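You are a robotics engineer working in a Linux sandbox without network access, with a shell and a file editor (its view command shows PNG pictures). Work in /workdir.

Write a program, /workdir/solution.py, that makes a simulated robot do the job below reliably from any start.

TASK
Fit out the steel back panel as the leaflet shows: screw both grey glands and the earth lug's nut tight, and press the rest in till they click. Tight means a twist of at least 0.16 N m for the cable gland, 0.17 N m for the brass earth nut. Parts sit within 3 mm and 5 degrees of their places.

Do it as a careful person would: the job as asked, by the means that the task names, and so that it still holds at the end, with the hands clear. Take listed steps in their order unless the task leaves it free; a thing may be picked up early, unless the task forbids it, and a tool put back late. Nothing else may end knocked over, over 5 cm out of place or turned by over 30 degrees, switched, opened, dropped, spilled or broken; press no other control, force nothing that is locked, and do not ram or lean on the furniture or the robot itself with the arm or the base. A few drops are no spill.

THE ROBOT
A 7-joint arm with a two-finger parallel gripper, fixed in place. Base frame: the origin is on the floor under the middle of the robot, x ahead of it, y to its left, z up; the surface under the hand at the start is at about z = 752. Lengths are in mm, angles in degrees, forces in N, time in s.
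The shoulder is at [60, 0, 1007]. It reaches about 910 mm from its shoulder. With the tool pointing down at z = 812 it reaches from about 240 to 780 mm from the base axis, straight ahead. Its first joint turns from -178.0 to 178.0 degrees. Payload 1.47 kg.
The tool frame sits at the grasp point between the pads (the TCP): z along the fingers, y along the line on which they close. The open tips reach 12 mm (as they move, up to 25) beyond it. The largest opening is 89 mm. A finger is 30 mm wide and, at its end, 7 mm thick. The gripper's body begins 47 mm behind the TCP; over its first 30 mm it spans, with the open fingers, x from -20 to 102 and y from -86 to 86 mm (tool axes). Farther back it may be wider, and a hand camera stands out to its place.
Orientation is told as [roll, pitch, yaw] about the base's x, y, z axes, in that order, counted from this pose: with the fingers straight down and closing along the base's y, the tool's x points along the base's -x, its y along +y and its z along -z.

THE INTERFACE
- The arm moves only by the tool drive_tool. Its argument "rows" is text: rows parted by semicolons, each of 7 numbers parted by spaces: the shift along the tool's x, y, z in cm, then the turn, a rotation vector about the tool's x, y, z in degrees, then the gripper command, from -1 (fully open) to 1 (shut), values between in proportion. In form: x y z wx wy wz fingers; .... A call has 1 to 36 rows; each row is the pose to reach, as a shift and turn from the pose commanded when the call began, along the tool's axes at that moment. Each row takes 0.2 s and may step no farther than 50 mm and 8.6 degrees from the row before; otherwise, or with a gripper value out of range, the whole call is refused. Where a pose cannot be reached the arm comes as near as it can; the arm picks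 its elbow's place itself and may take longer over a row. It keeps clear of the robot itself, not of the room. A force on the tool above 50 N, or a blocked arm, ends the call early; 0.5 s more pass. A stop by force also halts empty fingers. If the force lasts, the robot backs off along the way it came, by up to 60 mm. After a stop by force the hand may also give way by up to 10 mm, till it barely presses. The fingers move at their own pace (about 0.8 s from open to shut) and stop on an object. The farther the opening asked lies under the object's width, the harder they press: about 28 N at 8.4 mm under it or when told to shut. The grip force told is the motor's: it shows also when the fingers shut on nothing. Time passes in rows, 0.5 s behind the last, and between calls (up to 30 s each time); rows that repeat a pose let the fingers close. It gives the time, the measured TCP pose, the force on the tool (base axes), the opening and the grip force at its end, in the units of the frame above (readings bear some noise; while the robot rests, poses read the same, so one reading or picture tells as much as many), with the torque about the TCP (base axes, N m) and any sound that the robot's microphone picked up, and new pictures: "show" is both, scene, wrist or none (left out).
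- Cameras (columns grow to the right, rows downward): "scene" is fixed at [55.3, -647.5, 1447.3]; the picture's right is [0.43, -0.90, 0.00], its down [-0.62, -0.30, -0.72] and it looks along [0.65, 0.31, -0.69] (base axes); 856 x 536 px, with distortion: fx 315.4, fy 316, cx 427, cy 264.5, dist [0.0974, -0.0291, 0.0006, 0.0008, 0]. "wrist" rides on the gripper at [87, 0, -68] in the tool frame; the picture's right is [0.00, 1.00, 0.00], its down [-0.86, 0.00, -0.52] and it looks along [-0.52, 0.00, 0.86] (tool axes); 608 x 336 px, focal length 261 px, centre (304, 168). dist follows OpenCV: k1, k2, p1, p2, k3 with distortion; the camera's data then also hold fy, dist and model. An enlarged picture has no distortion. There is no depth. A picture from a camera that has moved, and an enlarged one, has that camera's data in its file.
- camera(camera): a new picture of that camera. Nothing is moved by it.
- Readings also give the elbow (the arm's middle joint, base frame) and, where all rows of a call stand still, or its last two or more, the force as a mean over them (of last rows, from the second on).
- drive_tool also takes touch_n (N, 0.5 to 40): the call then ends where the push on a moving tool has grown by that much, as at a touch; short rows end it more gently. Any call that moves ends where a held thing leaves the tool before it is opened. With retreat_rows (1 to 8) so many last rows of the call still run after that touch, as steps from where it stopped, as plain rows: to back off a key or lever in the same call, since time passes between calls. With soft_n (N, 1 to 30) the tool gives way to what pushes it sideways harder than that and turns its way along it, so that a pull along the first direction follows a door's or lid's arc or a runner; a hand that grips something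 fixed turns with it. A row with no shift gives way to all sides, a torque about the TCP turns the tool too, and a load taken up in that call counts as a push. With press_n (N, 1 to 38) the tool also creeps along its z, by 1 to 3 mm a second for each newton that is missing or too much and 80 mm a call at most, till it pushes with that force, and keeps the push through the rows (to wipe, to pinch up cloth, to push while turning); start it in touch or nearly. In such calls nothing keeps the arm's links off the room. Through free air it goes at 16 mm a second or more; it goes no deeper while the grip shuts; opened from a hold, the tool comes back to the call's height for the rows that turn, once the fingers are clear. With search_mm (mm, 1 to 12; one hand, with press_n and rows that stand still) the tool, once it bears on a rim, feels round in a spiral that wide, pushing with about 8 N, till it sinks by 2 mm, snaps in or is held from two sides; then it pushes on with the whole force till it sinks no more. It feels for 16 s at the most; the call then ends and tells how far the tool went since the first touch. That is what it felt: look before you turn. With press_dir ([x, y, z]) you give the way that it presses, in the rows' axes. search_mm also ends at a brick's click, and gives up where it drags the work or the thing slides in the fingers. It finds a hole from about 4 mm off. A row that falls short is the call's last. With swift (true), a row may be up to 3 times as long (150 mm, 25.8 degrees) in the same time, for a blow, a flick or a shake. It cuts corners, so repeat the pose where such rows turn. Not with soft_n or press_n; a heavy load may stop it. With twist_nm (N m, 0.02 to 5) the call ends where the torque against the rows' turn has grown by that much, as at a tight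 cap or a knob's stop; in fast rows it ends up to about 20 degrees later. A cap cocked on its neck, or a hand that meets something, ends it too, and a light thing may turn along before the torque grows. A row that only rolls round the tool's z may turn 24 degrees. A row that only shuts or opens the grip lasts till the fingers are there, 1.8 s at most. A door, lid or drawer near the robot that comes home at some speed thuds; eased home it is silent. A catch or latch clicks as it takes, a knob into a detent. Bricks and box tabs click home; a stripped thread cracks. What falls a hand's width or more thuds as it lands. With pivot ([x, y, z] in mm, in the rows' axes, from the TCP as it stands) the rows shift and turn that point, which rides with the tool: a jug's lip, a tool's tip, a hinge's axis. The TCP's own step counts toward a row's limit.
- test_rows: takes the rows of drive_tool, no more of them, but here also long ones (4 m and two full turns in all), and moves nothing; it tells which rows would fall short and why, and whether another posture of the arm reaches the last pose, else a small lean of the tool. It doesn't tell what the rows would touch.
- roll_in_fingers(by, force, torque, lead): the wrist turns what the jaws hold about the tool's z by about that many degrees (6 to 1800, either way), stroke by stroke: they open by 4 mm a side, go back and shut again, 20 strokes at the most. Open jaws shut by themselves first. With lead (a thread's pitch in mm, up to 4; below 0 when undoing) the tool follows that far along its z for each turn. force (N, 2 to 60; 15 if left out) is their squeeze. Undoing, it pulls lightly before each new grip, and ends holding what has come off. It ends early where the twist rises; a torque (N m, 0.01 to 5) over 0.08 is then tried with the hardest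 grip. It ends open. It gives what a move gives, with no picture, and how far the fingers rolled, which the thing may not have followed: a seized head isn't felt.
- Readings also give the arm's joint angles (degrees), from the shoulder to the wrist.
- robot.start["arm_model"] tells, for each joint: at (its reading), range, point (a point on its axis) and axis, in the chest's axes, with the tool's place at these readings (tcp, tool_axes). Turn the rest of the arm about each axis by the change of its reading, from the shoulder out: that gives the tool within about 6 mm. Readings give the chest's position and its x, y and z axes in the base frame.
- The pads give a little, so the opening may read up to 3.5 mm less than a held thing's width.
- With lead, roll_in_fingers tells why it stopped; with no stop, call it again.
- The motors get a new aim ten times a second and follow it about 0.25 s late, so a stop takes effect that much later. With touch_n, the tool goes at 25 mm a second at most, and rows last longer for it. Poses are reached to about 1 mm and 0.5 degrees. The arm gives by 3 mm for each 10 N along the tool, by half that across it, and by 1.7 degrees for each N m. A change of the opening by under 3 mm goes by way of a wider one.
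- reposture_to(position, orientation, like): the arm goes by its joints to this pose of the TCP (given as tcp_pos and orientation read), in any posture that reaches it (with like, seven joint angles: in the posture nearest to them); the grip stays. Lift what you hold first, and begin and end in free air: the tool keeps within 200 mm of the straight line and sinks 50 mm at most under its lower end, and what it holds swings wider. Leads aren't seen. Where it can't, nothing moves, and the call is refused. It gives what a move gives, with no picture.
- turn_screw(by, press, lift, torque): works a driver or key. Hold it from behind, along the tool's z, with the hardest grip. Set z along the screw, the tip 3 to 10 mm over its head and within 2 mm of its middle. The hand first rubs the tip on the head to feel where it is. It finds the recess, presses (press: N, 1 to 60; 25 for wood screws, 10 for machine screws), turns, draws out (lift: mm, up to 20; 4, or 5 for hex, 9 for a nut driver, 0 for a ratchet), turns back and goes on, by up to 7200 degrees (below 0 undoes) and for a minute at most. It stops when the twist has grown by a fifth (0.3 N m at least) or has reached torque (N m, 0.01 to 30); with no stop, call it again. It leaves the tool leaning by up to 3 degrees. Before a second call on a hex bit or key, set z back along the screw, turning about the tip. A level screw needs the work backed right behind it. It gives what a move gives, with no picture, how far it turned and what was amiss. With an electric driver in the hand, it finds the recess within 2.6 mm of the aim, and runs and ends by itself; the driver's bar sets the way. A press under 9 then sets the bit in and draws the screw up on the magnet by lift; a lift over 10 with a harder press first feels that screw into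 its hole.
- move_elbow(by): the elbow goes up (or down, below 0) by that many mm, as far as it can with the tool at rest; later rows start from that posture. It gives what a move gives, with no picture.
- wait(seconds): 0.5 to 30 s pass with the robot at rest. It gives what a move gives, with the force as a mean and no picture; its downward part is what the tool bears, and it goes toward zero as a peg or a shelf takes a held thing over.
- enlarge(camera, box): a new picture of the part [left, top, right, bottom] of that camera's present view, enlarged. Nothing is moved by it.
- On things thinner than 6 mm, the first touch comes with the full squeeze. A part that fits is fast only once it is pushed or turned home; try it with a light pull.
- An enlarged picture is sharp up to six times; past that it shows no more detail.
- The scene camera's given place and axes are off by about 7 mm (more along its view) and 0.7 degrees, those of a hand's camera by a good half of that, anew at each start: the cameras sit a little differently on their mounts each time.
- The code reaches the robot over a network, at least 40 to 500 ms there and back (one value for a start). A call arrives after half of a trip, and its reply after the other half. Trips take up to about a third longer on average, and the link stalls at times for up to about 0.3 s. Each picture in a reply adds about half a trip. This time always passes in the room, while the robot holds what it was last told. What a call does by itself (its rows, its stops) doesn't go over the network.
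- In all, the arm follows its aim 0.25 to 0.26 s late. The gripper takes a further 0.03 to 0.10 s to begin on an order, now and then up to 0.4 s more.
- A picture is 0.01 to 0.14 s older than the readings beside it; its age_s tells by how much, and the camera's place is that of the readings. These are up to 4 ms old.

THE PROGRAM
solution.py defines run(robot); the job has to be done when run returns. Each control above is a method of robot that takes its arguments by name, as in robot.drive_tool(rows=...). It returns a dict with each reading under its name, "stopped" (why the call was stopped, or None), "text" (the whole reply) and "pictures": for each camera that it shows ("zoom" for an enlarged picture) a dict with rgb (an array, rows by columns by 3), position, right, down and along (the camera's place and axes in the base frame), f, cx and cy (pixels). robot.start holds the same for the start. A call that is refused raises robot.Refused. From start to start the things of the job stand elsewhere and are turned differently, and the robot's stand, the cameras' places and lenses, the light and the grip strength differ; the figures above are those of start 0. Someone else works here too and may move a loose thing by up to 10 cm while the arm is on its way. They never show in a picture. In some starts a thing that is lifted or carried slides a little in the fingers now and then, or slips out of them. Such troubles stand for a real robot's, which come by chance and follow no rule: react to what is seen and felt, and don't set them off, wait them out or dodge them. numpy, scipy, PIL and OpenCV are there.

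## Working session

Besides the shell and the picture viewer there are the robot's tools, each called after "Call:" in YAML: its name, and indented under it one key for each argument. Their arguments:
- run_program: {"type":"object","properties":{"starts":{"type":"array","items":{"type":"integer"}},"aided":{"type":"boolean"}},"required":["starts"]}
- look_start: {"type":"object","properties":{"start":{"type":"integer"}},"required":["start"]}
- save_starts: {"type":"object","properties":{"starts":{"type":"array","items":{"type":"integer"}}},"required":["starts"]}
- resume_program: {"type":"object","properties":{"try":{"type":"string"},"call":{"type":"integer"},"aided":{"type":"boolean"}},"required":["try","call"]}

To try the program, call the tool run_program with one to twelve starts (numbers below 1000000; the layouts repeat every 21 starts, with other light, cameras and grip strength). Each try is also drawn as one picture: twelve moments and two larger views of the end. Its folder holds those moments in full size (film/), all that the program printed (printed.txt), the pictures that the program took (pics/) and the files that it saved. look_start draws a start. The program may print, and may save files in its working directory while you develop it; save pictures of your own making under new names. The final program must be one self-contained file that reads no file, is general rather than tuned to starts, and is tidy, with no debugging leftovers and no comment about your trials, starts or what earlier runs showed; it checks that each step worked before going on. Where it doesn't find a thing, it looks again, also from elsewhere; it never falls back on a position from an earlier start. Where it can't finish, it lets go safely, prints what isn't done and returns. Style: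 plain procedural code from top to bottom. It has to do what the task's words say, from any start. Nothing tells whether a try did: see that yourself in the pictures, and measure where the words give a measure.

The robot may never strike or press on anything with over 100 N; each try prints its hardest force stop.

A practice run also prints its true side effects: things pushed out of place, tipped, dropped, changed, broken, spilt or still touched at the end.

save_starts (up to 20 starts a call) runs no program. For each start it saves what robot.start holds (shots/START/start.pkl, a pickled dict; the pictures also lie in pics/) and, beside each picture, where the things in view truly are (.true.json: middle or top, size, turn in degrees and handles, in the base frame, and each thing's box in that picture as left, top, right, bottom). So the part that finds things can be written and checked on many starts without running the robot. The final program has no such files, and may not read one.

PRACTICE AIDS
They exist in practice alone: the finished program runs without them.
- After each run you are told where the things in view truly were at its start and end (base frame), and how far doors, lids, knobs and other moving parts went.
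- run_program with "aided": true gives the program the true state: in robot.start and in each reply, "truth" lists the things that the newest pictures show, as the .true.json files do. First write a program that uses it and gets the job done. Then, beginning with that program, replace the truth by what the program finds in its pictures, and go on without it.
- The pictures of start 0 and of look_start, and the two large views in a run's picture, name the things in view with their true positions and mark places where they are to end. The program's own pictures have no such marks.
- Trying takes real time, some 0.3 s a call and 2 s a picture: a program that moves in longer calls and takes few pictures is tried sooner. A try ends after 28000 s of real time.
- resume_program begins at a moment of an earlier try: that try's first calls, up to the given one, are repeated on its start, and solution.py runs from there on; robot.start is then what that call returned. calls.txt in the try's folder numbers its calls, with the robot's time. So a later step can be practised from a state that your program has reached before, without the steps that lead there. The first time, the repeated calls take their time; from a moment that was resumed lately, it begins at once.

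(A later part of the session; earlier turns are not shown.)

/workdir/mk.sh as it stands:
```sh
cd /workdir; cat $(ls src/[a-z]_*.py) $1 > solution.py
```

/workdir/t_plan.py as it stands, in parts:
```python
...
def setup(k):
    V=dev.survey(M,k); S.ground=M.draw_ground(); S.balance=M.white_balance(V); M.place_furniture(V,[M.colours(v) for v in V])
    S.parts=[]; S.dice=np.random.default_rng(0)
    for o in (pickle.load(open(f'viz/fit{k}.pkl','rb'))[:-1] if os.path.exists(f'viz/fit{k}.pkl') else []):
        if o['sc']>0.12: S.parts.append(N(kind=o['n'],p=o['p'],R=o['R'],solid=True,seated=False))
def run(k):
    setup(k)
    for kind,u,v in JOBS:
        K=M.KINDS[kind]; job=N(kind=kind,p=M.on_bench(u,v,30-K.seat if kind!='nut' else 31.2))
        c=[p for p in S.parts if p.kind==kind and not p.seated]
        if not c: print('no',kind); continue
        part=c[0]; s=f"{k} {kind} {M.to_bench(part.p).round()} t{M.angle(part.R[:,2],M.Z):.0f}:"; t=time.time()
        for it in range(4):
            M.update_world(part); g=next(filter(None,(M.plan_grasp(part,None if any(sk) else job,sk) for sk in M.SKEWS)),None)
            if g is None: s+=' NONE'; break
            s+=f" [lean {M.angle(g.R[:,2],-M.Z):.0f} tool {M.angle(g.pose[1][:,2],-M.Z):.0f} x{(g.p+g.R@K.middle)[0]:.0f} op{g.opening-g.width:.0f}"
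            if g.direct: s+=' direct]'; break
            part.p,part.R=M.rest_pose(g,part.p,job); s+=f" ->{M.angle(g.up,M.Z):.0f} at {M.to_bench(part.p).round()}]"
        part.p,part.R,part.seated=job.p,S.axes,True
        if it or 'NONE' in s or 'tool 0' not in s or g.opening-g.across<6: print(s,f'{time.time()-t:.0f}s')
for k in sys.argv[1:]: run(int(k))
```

```bash
cd /workdir && sed -i 's/S.parts=\[\]; S.dice=np.random.default_rng(0)/S.parts=[]; S.dice=np.random.default_rng(0); S.R=M.DOWN/' t_plan.py && sh mk.sh devlog.py && (timeout 560 python3 t_plan.py 11 12 13 15 16 17 19 > /tmp/tp.txt 2>&1 &  timeout 560 python3 t_low.py 11 12 13 15 > /tmp/tl.txt 2>&1; wait); cat /tmp/tp.txt; cat /tmp/tl.txt
```

```text
11 gland [ 136. -181.    0.] t0: [lean 15 tool 5 x-1 op23 ->0 at [470.  18.   0.]] [lean 15 tool 5 x1 op23 ->0 at [470.  18.   0.]] [lean 15 tool 5 x-1 op23 ->0 at [470.  18.   0.]] [lean 15 tool 5 x1 op23 ->0 at [470.  18.   0.]] 8s
11 gland [495. -55.   0.] t0: [lean 15 tool 5 x-1 op23 ->0 at [480. -22.   0.]] [lean 15 tool 5 x1 op23 ->0 at [480. -22.   0.]] [lean 15 tool 5 x1 op23 ->0 at [480. -22.   0.]] [lean 15 tool 5 x1 op23 ->0 at [480. -22.   0.]] 8s
11 grommet [-442.  -49.    0.] t0: [lean 15 tool 5 x-0 op17 ->0 at [-470.  -42.    0.]] [lean 15 tool 5 x-0 op17 ->0 at [-470.  -42.    0.]] [lean 15 tool 5 x-0 op17 ->0 at [-470.  -42.    0.]] [lean 15 tool 5 x-0 op17 ->0 at [-470.  -42.    0.]] 7s
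11 grommet [-402. -168.    0.] t1: [lean 15 tool 6 x-2 op17 ->0 at [-470.  -42.    0.]] [lean 15 tool 5 x-0 op17 ->0 at [-470.  -42.    0.]] [lean 15 tool 5 x-0 op17 ->0 at [-470.  -42.    0.]] [lean 15 tool 5 x-0 op17 ->0 at [-470.  -42.    0.]] 6s
11 grommet [-315.  206.    0.] t0: [lean 15 tool 13 x-0 op17 ->0 at [470. -12.   0.]] [lean 15 tool 5 x0 op17 ->0 at [470. -12.   0.]] [lean 15 tool 5 x0 op17 ->0 at [470. -12.   0.]] [lean 15 tool 5 x0 op17 ->0 at [470. -12.   0.]] 8s
11 clip [  72. -160.    0.] t0: [lean 15 tool 5 x1 op17 ->0 at [470. -22.   0.]] [lean 15 tool 5 x1 op17 ->0 at [470. -22.   0.]] [lean 15 tool 5 x1 op17 ->0 at [470. -22.   0.]] [lean 15 tool 5 x1 op17 ->0 at [470. -22.   0.]] 8s
11 clip [ 322. -171.    0.] t1: [lean 15 tool 5 x-1 op17 ->0 at [470. -22.   0.]] [lean 15 tool 5 x1 op17 ->0 at [470. -22.   0.]] [lean 15 tool 5 x1 op17 ->0 at [470. -22.   0.]] [lean 15 tool 5 x1 op17 ->0 at [470. -22.   0.]] 8s
11 clip [329. 198.  -0.] t1: [lean 45 tool 35 x-3 op17 ->0 at [470. -22.   0.]] [lean 15 tool 5 x1 op17 ->0 at [470. -22.   0.]] [lean 15 tool 5 x1 op17 ->0 at [470. -22.   0.]] [lean 15 tool 5 x1 op17 ->0 at [470. -22.   0.]] 7s
11 grille [-449.  173.   -0.] t0: [lean 60 tool 61 x0 op17 ->0 at [530. -32.   0.]] [lean 0 tool 10 x0 op17 ->0 at [530. -32.   0.]] [lean 0 tool 10 x0 op17 ->0 at [530. -32.   0.]] [lean 0 tool 10 x0 op17 ->0 at [530. -32.   0.]] 13s
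11 green lamp [ 205. -137.    1.] t1: [lean 0 tool 10 x10 op17 ->0 at [470. -22.   0.]] [lean 15 tool 5 x0 op17 ->0 at [470. -22.   0.]] [lean 15 tool 5 x0 op17 ->0 at [470. -22.   0.]] [lean 15 tool 5 x0 op17 ->0 at [470. -22.   0.]] 7s
11 red lamp [442. -84.   1.] t0: [lean 15 tool 5 x0 op17 ->0 at [460. -42.   0.]] [lean 15 tool 5 x0 op17 ->0 at [460. -42.   0.]] [lean 15 tool 5 x0 op17 ->0 at [460. -42.   0.]] [lean 15 tool 5 x0 op17 ->0 at [460. -42.   0.]] 6s
11 lug [293. 100.  23.] t0: [lean 0 tool 10 x-18 op20 ->0 at [487. -49.   0.]] [lean 0 tool 0 x-10 op26 ->0 at [487. -49.   0.]] [lean 0 tool 0 x-10 op26 ->0 at [487. -49.   0.]] [lean 0 tool 0 x-10 op26 ->0 at [487. -49.   0.]] 12s
11 nut [ 97. 148.  -1.] t1: [lean 15 tool 5 x-5 op17 ->0 at [460. -42.   0.]] [lean 15 tool 5 x-1 op17 ->0 at [460. -42.   0.]] [lean 15 tool 5 x-1 op17 ->0 at [460. -42.   0.]] [lean 15 tool 5 x-1 op17 ->0 at [460. -42.   0.]] 7s
11 buffer [-493.   34.   -0.] t2: [lean 0 tool 10 x0 op17 ->0 at [470. -42.   0.]] [lean 15 tool 5 x-0 op17 ->0 at [470. -42.   0.]] [lean 15 tool 5 x-0 op17 ->0 at [470. -42.   0.]] [lean 15 tool 5 x-0 op17 ->0 at [470. -42.   0.]] 6s
11 buffer [-290. -189.    0.] t3: [lean 15 tool 5 x-0 op17 ->0 at [470. -42.   0.]] [lean 15 tool 5 x-0 op17 ->0 at [470. -42.   0.]] [lean 15 tool 5 x-0 op17 ->0 at [470. -42.   0.]] [lean 15 tool 5 x-0 op17 ->0 at [470. -42.   0.]] 7s
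11 buffer [-272. -128.    3.] t42: [lean 45 tool 8 x-11 op17 ->0 at [470. -42.   0.]] [lean 15 tool 5 x-0 op17 ->0 at [470. -42.   0.]] [lean 15 tool 5 x-0 op17 ->0 at [470. -42.   0.]] [lean 15 tool 5 x-0 op17 ->0 at [470. -42.   0.]] 5s
11 buffer [  23. -166.    0.] t2: [lean 15 tool 5 x-0 op17 ->0 at [470. -42.   0.]] [lean 15 tool 5 x-0 op17 ->0 at [470. -42.   0.]] [lean 15 tool 5 x-0 op17 ->0 at [470. -42.   0.]] [lean 15 tool 5 x-0 op17 ->0 at [470. -42.   0.]] 4s
12 gland [  43. -180.    1.] t0: [lean 0 tool 10 x-0 op23 ->0 at [200. 188.   0.]] [lean 15 tool 5 x-1 op23 ->0 at [200. 188.   0.]] [lean 15 tool 5 x-1 op23 ->0 at [200. 188.   0.]] [lean 15 tool 5 x-1 op23 ->0 at [200. 188.   0.]] 4s
12 gland [443. 115.   1.] t0: [lean 15 tool 5 x-1 op23 ->0 at [470.  18.   0.]] [lean 15 tool 5 x1 op23 ->0 at [470.  18.   0.]] [lean 15 tool 5 x1 op23 ->0 at [470.  18.   0.]] [lean 15 tool 5 x1 op23 ->0 at [470.  18.   0.]] 4s
12 grommet [-336. -172.    1.] t0: [lean 15 tool 5 x-0 op17 ->0 at [-340.    8.   15.]] [lean 15 tool 5 x-0 op17 ->0 at [-340.    8.   15.]] [lean 15 tool 5 x-0 op17 ->0 at [-340.    8.   15.]] [lean 15 tool 5 x-0 op17 ->0 at [-340.    8.   15.]] 4s
12 grommet [-182.  177.    1.] t0: [lean 15 tool 5 x-0 op17 ->0 at [-340.    8.   15.]] [lean 15 tool 5 x-0 op17 ->0 at [-340.    8.   15.]] [lean 15 tool 5 x-0 op17 ->0 at [-340.    8.   15.]] [lean 15 tool 5 x-0 op17 ->0 at [-340.    8.   15.]] 4s
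12 grommet [-50. 181.   1.] t0: [lean 0 tool 10 x2 op17 ->0 at [200. 188.   0.]] [lean 15 tool 5 x0 op17 ->0 at [200. 188.   0.]] [lean 15 tool 5 x0 op17 ->0 at [200. 188.   0.]] [lean 15 tool 5 x0 op17 ->0 at [200. 188.   0.]] 4s
12 clip [103. 140.   9.] t91: [lean 105 tool 5 x-3 op17 ->90 at [ 50. 165.   8.]] [lean 105 tool 5 x-3 op17 ->90 at [-11. 168.   8.]] [lean 105 tool 5 x3 op17 ->90 at [-329.    8.   23.]] [lean 105 tool 5 x-3 op17 ->90 at [-343.   -2.   23.]] 6s
12 clip [ 166. -178.    1.] t1: [lean 15 tool 5 x-1 op17 ->0 at [200. 178.   0.]] [lean 15 tool 5 x-1 op17 ->0 at [200. 178.   0.]] [lean 15 tool 5 x-1 op17 ->0 at [200. 178.   0.]] [lean 15 tool 5 x-1 op17 ->0 at [200. 178.   0.]] 5s
12 clip [439. -51.   1.] t0: [lean 15 tool 5 x1 op17 ->0 at [470. -32.   0.]] [lean 15 tool 5 x1 op17 ->0 at [470. -32.   0.]] [lean 15 tool 5 x1 op17 ->0 at [470. -32.   0.]] [lean 15 tool 5 x1 op17 ->0 at [470. -32.   0.]] 5s
12 grille [-469.  -24.    0.] t0: [lean 0 tool 10 x0 op17 ->0 at [-500.  -42.    0.]] [lean 0 tool 10 x0 op17 ->0 at [-500.  -42.    0.]] [lean 0 tool 10 x0 op17 ->0 at [-500.  -42.    0.]] [lean 0 tool 10 x0 op17 ->0 at [-500.  -42.    0.]] 4s
12 green lamp [451. -99.  29.] t179: [lean 150 tool 20 x-8 op17 ->90 at [460. -72.  11.]] [lean 90 tool 0 x-0 op17 ->90 at [470. -52.  11.]] [lean 30 tool 60 x-6 op17 ->0 at [460. -42.   0.]] [lean 15 tool 5 x0 op17 ->0 at [460. -42.   0.]] 5s
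12 red lamp [254. 244.   1.] t0: [lean 15 tool 6 x-0 op17 ->0 at [460. -42.   0.]] [lean 15 tool 5 x0 op17 ->0 at [460. -42.   0.]] [lean 15 tool 5 x0 op17 ->0 at [460. -42.   0.]] [lean 15 tool 5 x0 op17 ->0 at [460. -42.   0.]] 4s
12 lug [294.  93.  24.] t1: [lean 0 tool 0 x-10 op26 ->0 at [487. -49.   0.]] [lean 0 tool 0 x-10 op26 ->0 at [487. -49.   0.]] [lean 0 tool 0 x-10 op26 ->0 at [487. -49.   0.]] [lean 0 tool 0 x-10 op26 ->0 at [487. -49.   0.]] 7s
12 nut [ 442. -144.    0.] t1: [lean 15 tool 5 x1 op17 ->0 at [460. -42.   0.]] [lean 15 tool 5 x-1 op17 ->0 at [460. -42.   0.]] [lean 15 tool 5 x-1 op17 ->0 at [460. -42.   0.]] [lean 15 tool 5 x-1 op17 ->0 at [460. -42.   0.]] 4s
12 buffer [-446.   74.    1.] t2: [lean 15 tool 5 x0 op17 ->0 at [-470.  -42.    0.]] [lean 15 tool 5 x0 op17 ->0 at [-470.  -42.    0.]] [lean 15 tool 5 x0 op17 ->0 at [-470.  -42.    0.]] [lean 15 tool 5 x0 op17 ->0 at [-470.  -42.    0.]] 4s
12 buffer [-416. -178.    1.] t1: [lean 15 tool 5 x0 op17 ->0 at [-470.  -42.    0.]] [lean 15 tool 5 x0 op17 ->0 at [-470.  -42.    0.]] [lean 15 tool 5 x0 op17 ->0 at [-470.  -42.    0.]] [lean 15 tool 5 x0 op17 ->0 at [-470.  -42.    0.]] 4s
12 buffer [-338.   72.    6.] t42: [lean 45 tool 8 x-5 op17 ->0 at [-470.  -42.    0.]] [lean 15 tool 5 x0 op17 ->0 at [-470.  -42.    0.]] [lean 15 tool 5 x0 op17 ->0 at [-470.  -42.    0.]] [lean 15 tool 5 x0 op17 ->0 at [-470.  -42.    0.]] 3s
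12 buffer [-245.  187.    1.] t3: [lean 15 tool 5 x0 op17 ->0 at [-470.  -42.    0.]] [lean 15 tool 5 x0 op17 ->0 at [-470.  -42.    0.]] [lean 15 tool 5 x0 op17 ->0 at [-470.  -42.    0.]] [lean 15 tool 5 x0 op17 ->0 at [-470.  -42.    0.]] 3s
13 gland [206. 175.  -1.] t0: [lean 15 tool 5 x-1 op23 ->0 at [-470.  -22.    0.]] [lean 15 tool 5 x1 op23 ->0 at [-470.  -22.    0.]] [lean 15 tool 5 x-1 op23 ->0 at [-470.  -22.    0.]] [lean 15 tool 5 x1 op23 ->0 at [-470.  -22.    0.]] 4s
13 gland [356. 147.  -1.] t1: [lean 15 tool 8 x1 op17 ->0 at [-470.  -22.    0.]] [lean 15 tool 5 x-1 op23 ->0 at [-470.  -22.    0.]] [lean 15 tool 5 x1 op23 ->0 at [-470.  -22.    0.]] [lean 15 tool 5 x-1 op23 ->0 at [-470.  -22.    0.]] 5s
13 grommet [-445.  102.   -1.] t0: [lean 15 tool 6 x0 op17 ->0 at [-470.  -22.    0.]] [lean 15 tool 5 x-0 op17 ->0 at [-470.  -22.    0.]] [lean 15 tool 5 x-0 op17 ->0 at [-470.  -22.    0.]] [lean 15 tool 5 x-0 op17 ->0 at [-470.  -22.    0.]] 4s
13 grommet [-427.  -90.   -1.] t1: [lean 0 tool 10 x-2 op17 ->0 at [-470.  -42.    0.]] [lean 15 tool 5 x-0 op17 ->0 at [-470.  -42.    0.]] [lean 15 tool 5 x-0 op17 ->0 at [-470.  -42.    0.]] [lean 15 tool 5 x-0 op17 ->0 at [-470.  -42.    0.]] 3s
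13 grommet [  24. -153.   -1.] t0: [lean 15 tool 5 x-0 op17 ->0 at [-470.  -42.    0.]] [lean 15 tool 5 x-0 op17 ->0 at [-470.  -42.    0.]] [lean 15 tool 5 x-0 op17 ->0 at [-470.  -42.    0.]] [lean 15 tool 5 x-0 op17 ->0 at [-470.  -42.    0.]] 3s
13 clip [ 52. 168.  -1.] t1: [lean 15 tool 5 x-1 op17 ->0 at [-460.  -42.    0.]] [lean 15 tool 5 x1 op17 ->0 at [-460.  -42.    0.]] [lean 15 tool 5 x-1 op17 ->0 at [-460.  -42.    0.]] [lean 15 tool 5 x1 op17 ->0 at [-460.  -42.    0.]] 4s
13 clip [304. 185.  -1.] t1: [lean 15 tool 5 x-1 op17 ->0 at [-460.  -42.    0.]] [lean 15 tool 5 x1 op17 ->0 at [-460.  -42.    0.]] [lean 15 tool 5 x-1 op17 ->0 at [-460.  -42.    0.]] [lean 15 tool 5 x1 op17 ->0 at [-460.  -42.    0.]] 4s
13 clip [ 401. -173.   -1.] t0: [lean 15 tool 5 x1 op17 ->0 at [-460.  -42.    0.]] [lean 15 tool 5 x-1 op17 ->0 at [-460.  -42.    0.]] [lean 15 tool 5 x1 op17 ->0 at [-460.  -42.    0.]] [lean 15 tool 5 x-1 op17 ->0 at [-460.  -42.    0.]] 4s
13 grille [-134. -169.    1.] t3: [lean 15 tool 18 x1 op17 ->0 at [-500.  -42.    0.]] [lean 0 tool 10 x0 op17 ->0 at [-500.  -42.    0.]] [lean 0 tool 10 x0 op17 ->0 at [-500.  -42.    0.]] [lean 0 tool 10 x0 op17 ->0 at [-500.  -42.    0.]] 4s
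13 green lamp [461. -20.  -1.] t0: [lean 15 tool 5 x-0 op17 ->0 at [460. -42.   0.]] [lean 15 tool 5 x0 op17 ->0 at [460. -42.   0.]] [lean 15 tool 5 x0 op17 ->0 at [460. -42.   0.]] [lean 15 tool 5 x0 op17 ->0 at [460. -42.   0.]] 5s
13 red lamp [452. 136.  -1.] t3: [lean 15 tool 6 x-0 op17 ->0 at [460. -42.   0.]] [lean 15 tool 5 x0 op17 ->0 at [460. -42.   0.]] [lean 15 tool 5 x0 op17 ->0 at [460. -42.   0.]] [lean 15 tool 5 x0 op17 ->0 at [460. -42.   0.]] 5s
13 lug [288. 100.  22.] t1: [lean 0 tool 0 x-10 op26 ->0 at [-480.  -52.    0.]] [lean 0 tool 0 x10 op26 ->0 at [-480.  -32.    0.]] [lean 0 tool 0 x-10 op26 ->0 at [-480.  -52.    0.]] [lean 0 tool 0 x10 op26 ->0 at [-480.  -32.    0.]] 6s
13 nut [ 316. -133.   -2.] t2: [lean 45 tool 54 x-11 op17 ->0 at [-460.  -42.    0.]] [lean 15 tool 5 x1 op17 ->0 at [-460.  -42.    0.]] [lean 15 tool 5 x1 op17 ->0 at [-460.  -42.    0.]] [lean 15 tool 5 x1 op17 ->0 at [-460.  -42.    0.]] 3s
13 buffer [-391. -154.   -1.] t1: [lean 15 tool 5 x10 op17 ->0 at [-470.  -42.    0.]] [lean 15 tool 5 x0 op17 ->0 at [-470.  -42.    0.]] [lean 15 tool 5 x0 op17 ->0 at [-470.  -42.    0.]] [lean 15 tool 5 x0 op17 ->0 at [-470.  -42.    0.]] 3s
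13 buffer [-336. -161.   -1.] t2: [lean 15 tool 6 x2 op17 ->0 at [-470.  -42.    0.]] [lean 15 tool 5 x0 op17 ->0 at [-470.  -42.    0.]] [lean 15 tool 5 x0 op17 ->0 at [-470.  -42.    0.]] [lean 15 tool 5 x0 op17 ->0 at [-470.  -42.    0.]] 3s
13 buffer [-341.   80.    2.] t3: [lean 30 tool 22 x1 op17 ->0 at [-470.  -42.    0.]] [lean 15 tool 5 x0 op17 ->0 at [-470.  -42.    0.]] [lean 15 tool 5 x0 op17 ->0 at [-470.  -42.    0.]] [lean 15 tool 5 x0 op17 ->0 at [-470.  -42.    0.]] 4s
13 buffer [-227. -151.   -1.] t1: [lean 0 tool 10 x0 op17 ->0 at [-470.  -42.    0.]] [lean 15 tool 5 x0 op17 ->0 at [-470.  -42.    0.]] [lean 15 tool 5 x0 op17 ->0 at [-470.  -42.    0.]] [lean 15 tool 5 x0 op17 ->0 at [-470.  -42.    0.]] 3s
15 gland [ 270. -174.    0.] t1: [lean 15 tool 5 x-1 op23 ->0 at [-470.  -32.    0.]] [lean 15 tool 5 x1 op23 ->0 at [-470.  -32.    0.]] [lean 15 tool 5 x-1 op23 ->0 at [-470.  -32.    0.]] [lean 15 tool 5 x1 op23 ->0 at [-470.  -32.    0.]] 4s
15 gland [488.  75.  14.] t94: [lean 30 tool 60 x-8 op17 ->0 at [-470.  -22.    0.]] [lean 15 tool 5 x1 op23 ->0 at [-470.  -22.    0.]] [lean 15 tool 5 x-1 op23 ->0 at [-470.  -22.    0.]] [lean 15 tool 5 x1 op23 ->0 at [-470.  -22.    0.]] 4s
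15 grommet [-440. -112.    0.] t0: [lean 15 tool 8 x-2 op17 ->0 at [-470.  -32.    0.]] [lean 15 tool 5 x-0 op17 ->0 at [-470.  -32.    0.]] [lean 15 tool 5 x-0 op17 ->0 at [-470.  -32.    0.]] [lean 15 tool 5 x-0 op17 ->0 at [-470.  -32.    0.]] 3s
15 grommet [-434.   44.    0.] t0: [lean 0 tool 10 x10 op17 ->0 at [-470.   18.    0.]] [lean 15 tool 5 x-0 op17 ->0 at [-470.   18.    0.]] [lean 15 tool 5 x-0 op17 ->0 at [-470.   18.    0.]] [lean 15 tool 5 x-0 op17 ->0 at [-470.   18.    0.]] 3s
15 grommet [-321.   77.    3.] t0: [lean 0 tool 10 x-10 op17 ->0 at [-470.   18.    0.]] [lean 15 tool 5 x-0 op17 ->0 at [-470.   18.    0.]] [lean 15 tool 5 x-0 op17 ->0 at [-470.   18.    0.]] [lean 15 tool 5 x-0 op17 ->0 at [-470.   18.    0.]] 4s
15 clip [123. 164.   0.] t1: [lean 15 tool 5 x-1 op17 ->0 at [-470.   18.    0.]] [lean 15 tool 5 x1 op17 ->0 at [-470.   18.    0.]] [lean 15 tool 5 x-1 op17 ->0 at [-470.   18.    0.]] [lean 15 tool 5 x1 op17 ->0 at [-470.   18.    0.]] 4s
15 clip [ 188. -160.   -0.] t0: [lean 15 tool 5 x3 op17 ->0 at [-470.  -32.    0.]] [lean 15 tool 5 x1 op17 ->0 at [-470.  -32.    0.]] [lean 15 tool 5 x-1 op17 ->0 at [-470.  -32.    0.]] [lean 15 tool 5 x1 op17 ->0 at [-470.  -32.    0.]] 4s
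15 clip [ 224. -117.    1.] t17: [lean 15 tool 22 x-7 op17 ->0 at [-470.  -32.    0.]] [lean 15 tool 5 x1 op17 ->0 at [-470.  -32.    0.]] [lean 15 tool 5 x-1 op17 ->0 at [-470.  -32.    0.]] [lean 15 tool 5 x1 op17 ->0 at [-470.  -32.    0.]] 4s
15 grille [-318.  252.   -0.] t0: [lean 0 tool 10 x0 op17 ->0 at [-500.  -22.    0.]] [lean 0 tool 10 x0 op17 ->0 at [-500.  -22.    0.]] [lean 0 tool 10 x0 op17 ->0 at [-500.  -22.    0.]] [lean 0 tool 10 x0 op17 ->0 at [-500.  -22.    0.]] 4s
15 green lamp [  25. -168.    0.] t0: [lean 15 tool 5 x-0 op17 ->0 at [-460.  -32.    0.]] [lean 15 tool 5 x-0 op17 ->0 at [-460.  -32.    0.]] [lean 15 tool 5 x-0 op17 ->0 at [-460.  -32.    0.]] [lean 15 tool 5 x-0 op17 ->0 at [-460.  -32.    0.]] 3s
15 red lamp [492. -54.  11.] t90: [lean 30 tool 60 x-6 op17 ->0 at [-460.  -32.    0.]] [lean 15 tool 5 x-0 op17 ->0 at [-460.  -32.    0.]] [lean 15 tool 5 x-0 op17 ->0 at [-460.  -32.    0.]] [lean 15 tool 5 x-0 op17 ->0 at [-460.  -32.    0.]] 3s
15 lug [296.  90.  23.] t0: [lean 0 tool 10 x-20 op20 ->0 at [-490.  -22.    0.]] [lean 0 tool 0 x10 op26 ->0 at [-490.  -12.    0.]] [lean 0 tool 0 x-10 op26 ->0 at [-490.  -22.    0.]] [lean 0 tool 0 x10 op26 ->0 at [-490.  -12.    0.]] 5s
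15 nut [441. 110.  -1.] t1: [lean 15 tool 24 x-1 op17 ->0 at [-470.   18.    0.]] [lean 15 tool 5 x1 op17 ->0 at [-470.   18.    0.]] [lean 15 tool 5 x1 op17 ->0 at [-470.   18.    0.]] [lean 15 tool 5 x1 op17 ->0 at [-470.   18.    0.]] 4s
15 buffer [-489.   89.   -0.] t2: [lean 15 tool 5 x0 op17 ->0 at [-470.   18.    0.]] [lean 15 tool 5 x0 op17 ->0 at [-470.   18.    0.]] [lean 15 tool 5 x0 op17 ->0 at [-470.   18.    0.]] [lean 15 tool 5 x0 op17 ->0 at [-470.   18.    0.]] 3s
15 buffer [-429.  157.   -0.] t1: [lean 15 tool 5 x0 op17 ->0 at [-470.   18.    0.]] [lean 15 tool 5 x0 op17 ->0 at [-470.   18.    0.]] [lean 15 tool 5 x0 op17 ->0 at [-470.   18.    0.]] [lean 15 tool 5 x0 op17 ->0 at [-470.   18.    0.]] 3s
15 buffer [-316. -128.    3.] t42: [lean 45 tool 8 x-11 op17 ->0 at [-470.  -32.    0.]] [lean 15 tool 5 x0 op17 ->0 at [-470.  -32.    0.]] [lean 15 tool 5 x0 op17 ->0 at [-470.  -32.    0.]] [lean 15 tool 5 x0 op17 ->0 at [-470.  -32.    0.]] 3s
15 buffer [-168.  157.   -0.] t2: [lean 15 tool 6 x0 op17 ->0 at [-470.   18.    0.]] [lean 15 tool 5 x0 op17 ->0 at [-470.   18.    0.]] [lean 15 tool 5 x0 op17 ->0 at [-470.   18.    0.]] [lean 15 tool 5 x0 op17 ->0 at [-470.   18.    0.]] 3s
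16 gland [  55. -153.    1.] t0: [lean 15 tool 5 x1 op23 ->0 at [470. -92.   0.]] [lean 15 tool 5 x-1 op23 ->0 at [470. -92.   0.]] [lean 15 tool 5 x1 op23 ->0 at [470. -92.   0.]] [lean 15 tool 5 x-1 op23 ->0 at [470. -92.   0.]] 5s
16 gland [ 403. -168.   15.] t93: [lean 60 tool 30 x-0 op17 ->0 at [470. -92.   0.]] [lean 15 tool 5 x1 op23 ->0 at [470. -92.   0.]] [lean 15 tool 5 x-1 op23 ->0 at [470. -92.   0.]] [lean 15 tool 5 x1 op23 ->0 at [470. -92.   0.]] 5s
16 grommet [-431.  151.    1.] t0: [lean 15 tool 25 x-6 op17 ->0 at [-470.  -42.    0.]] [lean 15 tool 5 x-0 op17 ->0 at [-470.  -42.    0.]] [lean 15 tool 5 x-0 op17 ->0 at [-470.  -42.    0.]] [lean 15 tool 5 x-0 op17 ->0 at [-470.  -42.    0.]] 4s
16 grommet [-338. -177.    1.] t0: [lean 15 tool 5 x0 op17 ->0 at [-470.  -42.    0.]] [lean 15 tool 5 x-0 op17 ->0 at [-470.  -42.    0.]] [lean 15 tool 5 x-0 op17 ->0 at [-470.  -42.    0.]] [lean 15 tool 5 x-0 op17 ->0 at [-470.  -42.    0.]] 4s
16 grommet [-81. 140.   1.] t0: [lean 15 tool 8 x-8 op17 ->0 at [-20. 178.   0.]] [lean 0 tool 10 x0 op17 ->0 at [-20. 178.   0.]] [lean 0 tool 10 x0 op17 ->0 at [-20. 178.   0.]] [lean 0 tool 10 x0 op17 ->0 at [-20. 178.   0.]] 4s
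16 clip [ 156. -150.    1.] t0: [lean 15 tool 5 x1 op17 ->0 at [460. -92.   0.]] [lean 15 tool 5 x1 op17 ->0 at [460. -92.   0.]] [lean 15 tool 5 x-1 op17 ->0 at [460. -92.   0.]] [lean 15 tool 5 x1 op17 ->0 at [460. -92.   0.]] 5s
16 clip [ 342. -166.    1.] t1: [lean 15 tool 5 x1 op17 ->0 at [460. -92.   0.]] [lean 15 tool 5 x1 op17 ->0 at [460. -92.   0.]] [lean 15 tool 5 x-1 op17 ->0 at [460. -92.   0.]] [lean 15 tool 5 x1 op17 ->0 at [460. -92.   0.]] 5s
16 clip [440. -26.   0.] t2: [lean 15 tool 5 x5 op17 ->0 at [460. -42.   0.]] [lean 15 tool 5 x1 op17 ->0 at [460. -42.   0.]] [lean 15 tool 5 x-1 op17 ->0 at [460. -42.   0.]] [lean 15 tool 5 x1 op17 ->0 at [460. -42.   0.]] 5s
16 grille [-319.  215.    1.] t0: [lean 15 tool 18 x25 op17 ->0 at [-500.  -32.    0.]] [lean 0 tool 10 x0 op17 ->0 at [-500.  -32.    0.]] [lean 0 tool 10 x0 op17 ->0 at [-500.  -32.    0.]] [lean 0 tool 10 x0 op17 ->0 at [-500.  -32.    0.]] 10s
16 green lamp [482. 105.   1.] t2: [lean 0 tool 10 x0 op17 ->0 at [460. -42.   0.]] [lean 15 tool 5 x-0 op17 ->0 at [460. -42.   0.]] [lean 15 tool 5 x-0 op17 ->0 at [460. -42.   0.]] [lean 15 tool 5 x-0 op17 ->0 at [460. -42.   0.]] 3s
16 red lamp [273. 184.   1.] t0: [lean 15 tool 5 x0 op17 ->0 at [460. -42.   0.]] [lean 15 tool 5 x-0 op17 ->0 at [460. -42.   0.]] [lean 15 tool 5 x-0 op17 ->0 at [460. -42.   0.]] [lean 15 tool 5 x-0 op17 ->0 at [460. -42.   0.]] 4s
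16 lug [292.  95.  24.] t0: [lean 0 tool 0 x-10 op26 ->0 at [475. -60.   0.]] [lean 0 tool 0 x10 op26 ->0 at [485. -44.   0.]] [lean 0 tool 0 x-10 op26 ->0 at [475. -60.   0.]] [lean 0 tool 0 x10 op26 ->0 at [485. -44.   0.]] 7s
16 nut [450.  28.   0.] t1: [lean 15 tool 5 x-1 op17 ->0 at [460. -42.   0.]] [lean 15 tool 5 x1 op17 ->0 at [460. -42.   0.]] [lean 15 tool 5 x1 op17 ->0 at [460. -42.   0.]] [lean 15 tool 5 x1 op17 ->0 at [460. -42.   0.]] 4s
16 buffer [-444. -129.    1.] t4: [lean 15 tool 5 x0 op17 ->0 at [-470.  -42.    0.]] [lean 15 tool 5 x0 op17 ->0 at [-470.  -42.    0.]] [lean 15 tool 5 x0 op17 ->0 at [-470.  -42.    0.]] [lean 15 tool 5 x0 op17 ->0 at [-470.  -42.    0.]] 4s
16 buffer [-297.   84.    6.] t41: NONE 2s
16 buffer [-226.   47.    8.] t13: [lean 15 tool 3 x-10 op23 ->0 at [470. -42.   0.]] [lean 15 tool 5 x0 op17 ->0 at [470. -42.   0.]] [lean 15 tool 5 x0 op17 ->0 at [470. -42.   0.]] [lean 15 tool 5 x0 op17 ->0 at [470. -42.   0.]] 5s
16 buffer [-164. -172.    1.] t3: [lean 15 tool 5 x0 op17 ->0 at [470. -42.   0.]] [lean 15 tool 5 x0 op17 ->0 at [470. -42.   0.]] [lean 15 tool 5 x0 op17 ->0 at [470. -42.   0.]] [lean 15 tool 5 x0 op17 ->0 at [470. -42.   0.]] 4s
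17 gland [151. 165.   1.] t0: [lean 15 tool 5 x1 op23 ->0 at [480. -32.   0.]] [lean 15 tool 5 x-1 op23 ->0 at [480. -32.   0.]] [lean 15 tool 5 x1 op23 ->0 at [480. -32.   0.]] [lean 15 tool 5 x-1 op23 ->0 at [480. -32.   0.]] 4s
17 gland [ 451. -107.    1.] t0: [lean 15 tool 5 x-1 op23 ->0 at [480. -32.   0.]] [lean 15 tool 5 x1 op23 ->0 at [480. -32.   0.]] [lean 15 tool 5 x-1 op23 ->0 at [480. -32.   0.]] [lean 15 tool 5 x1 op23 ->0 at [480. -32.   0.]] 3s
17 grommet [-400. -166.    1.] t0: [lean 15 tool 8 x6 op17 ->0 at [480. -32.   0.]] [lean 15 tool 5 x0 op17 ->0 at [480. -32.   0.]] [lean 15 tool 5 x0 op17 ->0 at [480. -32.   0.]] [lean 15 tool 5 x0 op17 ->0 at [480. -32.   0.]] 3s
17 grommet [-314. -179.    1.] t0: [lean 15 tool 5 x-0 op17 ->0 at [480. -32.   0.]] [lean 15 tool 5 x0 op17 ->0 at [480. -32.   0.]] [lean 15 tool 5 x0 op17 ->0 at [480. -32.   0.]] [lean 15 tool 5 x0 op17 ->0 at [480. -32.   0.]] 3s
17 grommet [-159. -168.    1.] t0: [lean 15 tool 5 x-0 op17 ->0 at [480. -32.   0.]] [lean 15 tool 5 x0 op17 ->0 at [480. -32.   0.]] [lean 15 tool 5 x0 op17 ->0 at [480. -32.   0.]] [lean 15 tool 5 x0 op17 ->0 at [480. -32.   0.]] 3s
17 clip [205. 169.   1.] t0: [lean 15 tool 5 x-1 op17 ->0 at [470. -32.   0.]] [lean 15 tool 5 x1 op17 ->0 at [470. -32.   0.]] [lean 15 tool 5 x-1 op17 ->0 at [470. -32.   0.]] [lean 15 tool 5 x1 op17 ->0 at [470. -32.   0.]] 3s
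17 clip [293. 230.   1.] t0: [lean 15 tool 5 x-1 op17 ->0 at [470. -32.   0.]] [lean 15 tool 5 x1 op17 ->0 at [470. -32.   0.]] [lean 15 tool 5 x-1 op17 ->0 at [470. -32.   0.]] [lean 15 tool 5 x1 op17 ->0 at [470. -32.   0.]] 4s
17 clip [ 334. -186.    1.] t1: [lean 0 tool 10 x0 op17 ->0 at [470. -32.   0.]] [lean 15 tool 5 x1 op17 ->0 at [470. -32.   0.]] [lean 15 tool 5 x-1 op17 ->0 at [470. -32.   0.]] [lean 15 tool 5 x1 op17 ->0 at [470. -32.   0.]] 4s
17 grille [-493.  -71.    0.] t0: [lean 0 tool 10 x2 op17 ->0 at [530. -32.   0.]] [lean 0 tool 10 x0 op17 ->0 at [530. -32.   0.]] [lean 60 tool 61 x-13 op17 ->0 at [530. -32.   0.]] [lean 0 tool 10 x0 op17 ->0 at [530. -32.   0.]] 6s
17 green lamp [448.  32.   1.] t0: [lean 15 tool 5 x0 op17 ->0 at [460.  28.   0.]] [lean 15 tool 5 x0 op17 ->0 at [460.  28.   0.]] [lean 15 tool 5 x0 op17 ->0 at [460.  28.   0.]] [lean 15 tool 5 x0 op17 ->0 at [460.  28.   0.]] 3s
17 red lamp [ 271. -162.    1.] t1: [lean 15 tool 5 x-0 op17 ->0 at [460. -32.   0.]] [lean 15 tool 5 x0 op17 ->0 at [460. -32.   0.]] [lean 15 tool 5 x0 op17 ->0 at [460. -32.   0.]] [lean 15 tool 5 x0 op17 ->0 at [460. -32.   0.]] 3s
17 lug [292.  96.  24.] t1: [lean 0 tool 0 x-10 op26 ->0 at [490. -12.   0.]] [lean 0 tool 0 x10 op26 ->0 at [490.  -2.   0.]] [lean 0 tool 0 x-10 op26 ->0 at [490. -12.   0.]] [lean 0 tool 0 x10 op26 ->0 at [490.  -2.   0.]] 6s
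17 nut [307. -83.  16.] t1: [lean 15 tool 5 x1 op17 ->0 at [470. -32.   0.]] [lean 15 tool 5 x-1 op17 ->0 at [470. -32.   0.]] [lean 15 tool 5 x-1 op17 ->0 at [470. -32.   0.]] [lean 15 tool 5 x-1 op17 ->0 at [470. -32.   0.]] 3s
17 buffer [-446.  154.    1.] t3: [lean 45 tool 38 x-11 op17 ->0 at [470. -22.   0.]] [lean 15 tool 5 x-0 op17 ->0 at [470. -22.   0.]] [lean 15 tool 5 x-0 op17 ->0 at [470. -22.   0.]] [lean 15 tool 5 x-0 op17 ->0 at [470. -22.   0.]] 5s
17 buffer [-254.  179.    1.] t2: [lean 0 tool 10 x0 op17 ->0 at [470.  18.   0.]] [lean 15 tool 5 x-0 op17 ->0 at [470.  18.   0.]] [lean 15 tool 5 x-0 op17 ->0 at [470.  18.   0.]] [lean 15 tool 5 x-0 op17 ->0 at [470.  18.   0.]] 3s
17 buffer [-166.  163.    1.] t3: [lean 15 tool 5 x-0 op17 ->0 at [470.  18.   0.]] [lean 15 tool 5 x-0 op17 ->0 at [470.  18.   0.]] [lean 15 tool 5 x-0 op17 ->0 at [470.  18.   0.]] [lean 15 tool 5 x-0 op17 ->0 at [470.  18.   0.]] 3s
17 buffer [ -85. -192.    1.] t3: [lean 15 tool 5 x0 op17 ->0 at [470. -32.   0.]] [lean 15 tool 5 x-0 op17 ->0 at [470. -32.   0.]] [lean 15 tool 5 x-0 op17 ->0 at [470. -32.   0.]] [lean 15 tool 5 x-0 op17 ->0 at [470. -32.   0.]] 3s
19 gland [ 55. 165.   0.] t0: [lean 15 tool 5 x-1 op23 ->0 at [510. -42.   0.]] [lean 15 tool 5 x1 op23 ->0 at [510. -42.   0.]] [lean 15 tool 5 x-1 op23 ->0 at [510. -42.   0.]] [lean 15 tool 5 x1 op23 ->0 at [510. -42.   0.]] 5s
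19 gland [ 152. -162.    1.] t1: [lean 15 tool 5 x-1 op23 ->0 at [510. -42.   0.]] [lean 15 tool 5 x1 op23 ->0 at [510. -42.   0.]] [lean 15 tool 5 x-1 op23 ->0 at [510. -42.   0.]] [lean 15 tool 5 x1 op23 ->0 at [510. -42.   0.]] 5s
19 grommet [-391. -180.    1.] t1: [lean 15 tool 5 x-0 op17 ->0 at [-470.  -52.    0.]] [lean 15 tool 5 x-0 op17 ->0 at [-470.  -52.    0.]] [lean 15 tool 5 x-0 op17 ->0 at [-470.  -52.    0.]] [lean 15 tool 5 x-0 op17 ->0 at [-470.  -52.    0.]]15 grille HIGH [[-318, 252, 79], [-280, 222, 103], [-234, 184, 114], [-187, 146, 85], [-140, 109, 73], [-93, 71, 73], [-70, 52, 76]]
87 rows, min/mean/max over, headroom, step, v dip, cpu
[13.  10.7 16.3 24.  -0.   1.8  0.   1.2]
[30.3 12.3 20.6 40.7  0.2 23.3  0.   2.3]
[57.  20.  39.7 82.4  7.6 30.   0.   7.3]
```

```bash
cd /workdir && sed -i 's/for sk in M.SKEWS)),None)/for sk in [(0,0,0)]+M.SKEWS)),None)/' t_plan.py && sed -i "s/if it or 'NONE' in s or 'tool 0' not in s or g.opening-g.across<6/if it or 'NONE' in s/" t_plan.py && (timeout 560 python3 t_plan.py 11 12 13 15 16 17 19 > /tmp/tp.txt 2>&1 &  timeout 560 python3 t_sweep.py 5 11 12 13 15 > /tmp/ts.txt 2>&1; wait); cut -c1-230 /tmp/tp.txt | head -40; cat /tmp/ts.txt
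```

```text
11 grommet [-315.  206.    0.] t0: [lean 15 tool 15 x0 op11 ->0 at [470. -12.   0.]] [lean 0 tool 0 x0 op11 direct] 5s
11 clip [329. 198.  -0.] t1: [lean 30 tool 30 x-2 op11 ->0 at [470. -22.   0.]] [lean 0 tool 0 x0 op11 direct] 3s
11 grille [-449.  173.   -0.] t0: [lean 45 tool 45 x-2 op11 ->0 at [530. -32.   0.]] [lean 0 tool 0 x0 op11 direct] 6s
11 buffer [-493.   34.   -0.] t2: [lean 15 tool 15 x-0 op11 ->0 at [470. -42.   0.]] [lean 0 tool 0 x0 op11 direct] 4s
12 gland [  43. -180.    1.] t0: [lean 15 tool 15 x1 op11 ->0 at [200. 188.   0.]] [lean 0 tool 0 x0 op17 direct] 3s
12 clip [103. 140.   9.] t91: [lean 105 tool 15 x-3 op11 ->90 at [452.  26.   8.]] [lean 60 tool 30 x-3 op11 ->0 at [460.  18.   0.]] [lean 0 tool 0 x0 op11 direct] 6s
12 green lamp [451. -99.  29.] t179: [lean 150 tool 30 x-6 op11 ->90 at [450. -32.  11.]] [lean 60 tool 30 x-2 op11 ->0 at [460. -42.   0.]] [lean 0 tool 0 x0 op11 direct] 4s
12 buffer [-338.   72.    6.] t42: [lean 45 tool 3 x-7 op11 ->0 at [-470.  -42.    0.]] [lean 0 tool 0 x0 op11 direct] 2s
13 grommet [  24. -153.   -1.] t0: [lean 15 tool 15 x-0 op11 ->0 at [-470.  -42.    0.]] [lean 0 tool 0 x0 op11 direct] 3s
13 clip [ 52. 168.  -1.] t1: [lean 0 tool 0 x0 op11 ->0 at [-460.  -42.    0.]] [lean 0 tool 0 x0 op11 direct] 3s
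13 grille [-134. -169.    1.] t3: [lean 15 tool 15 x1 op11 ->0 at [-500.  -42.    0.]] [lean 0 tool 0 x0 op11 direct] 5s
13 red lamp [452. 136.  -1.] t3: [lean 15 tool 15 x0 op11 ->0 at [460. -42.   0.]] [lean 0 tool 0 x0 op11 direct] 4s
13 nut [ 316. -133.   -2.] t2: [lean 45 tool 45 x-7 op11 ->0 at [-460.  -42.    0.]] [lean 0 tool 0 x0 op11 direct] 3s
15 gland [488.  75.  14.] t94: [lean 60 tool 30 x-4 op11 ->0 at [-470.  -22.    0.]] [lean 0 tool 0 x-0 op17 direct] 3s
15 red lamp [492. -54.  11.] t90: [lean 60 tool 30 x-2 op11 ->0 at [-460.    8.    0.]] [lean 0 tool 0 x0 op11 direct] 2s
15 nut [441. 110.  -1.] t1: [lean 30 tool 30 x-2 op11 ->0 at [-470.   18.    0.]] [lean 0 tool 0 x0 op11 direct] 5s
15 buffer [-316. -128.    3.] t42: [lean 45 tool 3 x-11 op11 ->0 at [-470.  -32.    0.]] [lean 0 tool 0 x0 op11 direct] 3s
16 gland [ 403. -168.   15.] t93: [lean 60 tool 30 x-4 op11 ->0 at [470. -92.   0.]] [lean 0 tool 0 x0 op17 direct] 3s
16 grommet [-431.  151.    1.] t0: [lean 15 tool 15 x2 op11 ->0 at [-470.  -42.    0.]] [lean 0 tool 0 x0 op11 direct] 6s
16 grille [-319.  215.    1.] t0: [lean 15 tool 18 x25 op17 ->0 at [-500.  -32.    0.]] [lean 0 tool 0 x0 op11 direct] 13s
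16 green lamp [482. 105.   1.] t2: [lean 15 tool 15 x0 op11 ->0 at [460. -42.   0.]] [lean 0 tool 0 x0 op11 direct] 5s
16 buffer [-297.   84.    6.] t41: [lean 30 tool 27 x-11 op5 ->0 at [-470.  -42.    0.]] [lean 0 tool 0 x0 op11 direct] 3s
17 buffer [-446.  154.    1.] t3: [lean 30 tool 30 x-3 op11 ->0 at [470.  18.   0.]] [lean 0 tool 0 x0 op11 direct] 6s
19 clip [215. -61.   3.] t26: [lean 30 tool 4 x-2 op11 ->0 at [ 470. -112.    0.]] [lean 0 tool 0 x0 op11 direct] 3s
19 clip [432. 128.   0.] t1: [lean 30 tool 30 x-6 op11 ->0 at [500. -32.   0.]] [lean 0 tool 0 x0 op11 direct] 5s
19 clip [422. -52.   8.] t90: [lean 90 tool 0 x-4 op11 ->90 at [452. -34.   8.]] [lean 60 tool 30 x-3 op11 ->0 at [460. -42.   0.]] [lean 0 tool 0 x0 op11 direct] 4s
19 buffer [-480.   30.    0.] t1: [lean 15 tool 15 x-0 op11 ->0 at [-470.  -42.    0.]] [lean 0 tool 0 x0 op11 direct] 3s
19 buffer [-403.   21.    3.] t42: [lean 45 tool 3 x-11 op11 ->0 at [-470.  -42.    0.]] [lean 0 tool 0 x0 op11 direct] 2s
15 green lamp [263. 256.] t0 r789: NONE
56 cases 193
```

```bash
cd /workdir && sh mk.sh devlog.py && python3 -c "import ast;ast.parse(open('solution.py').read())"
```

```text
(no output)
```

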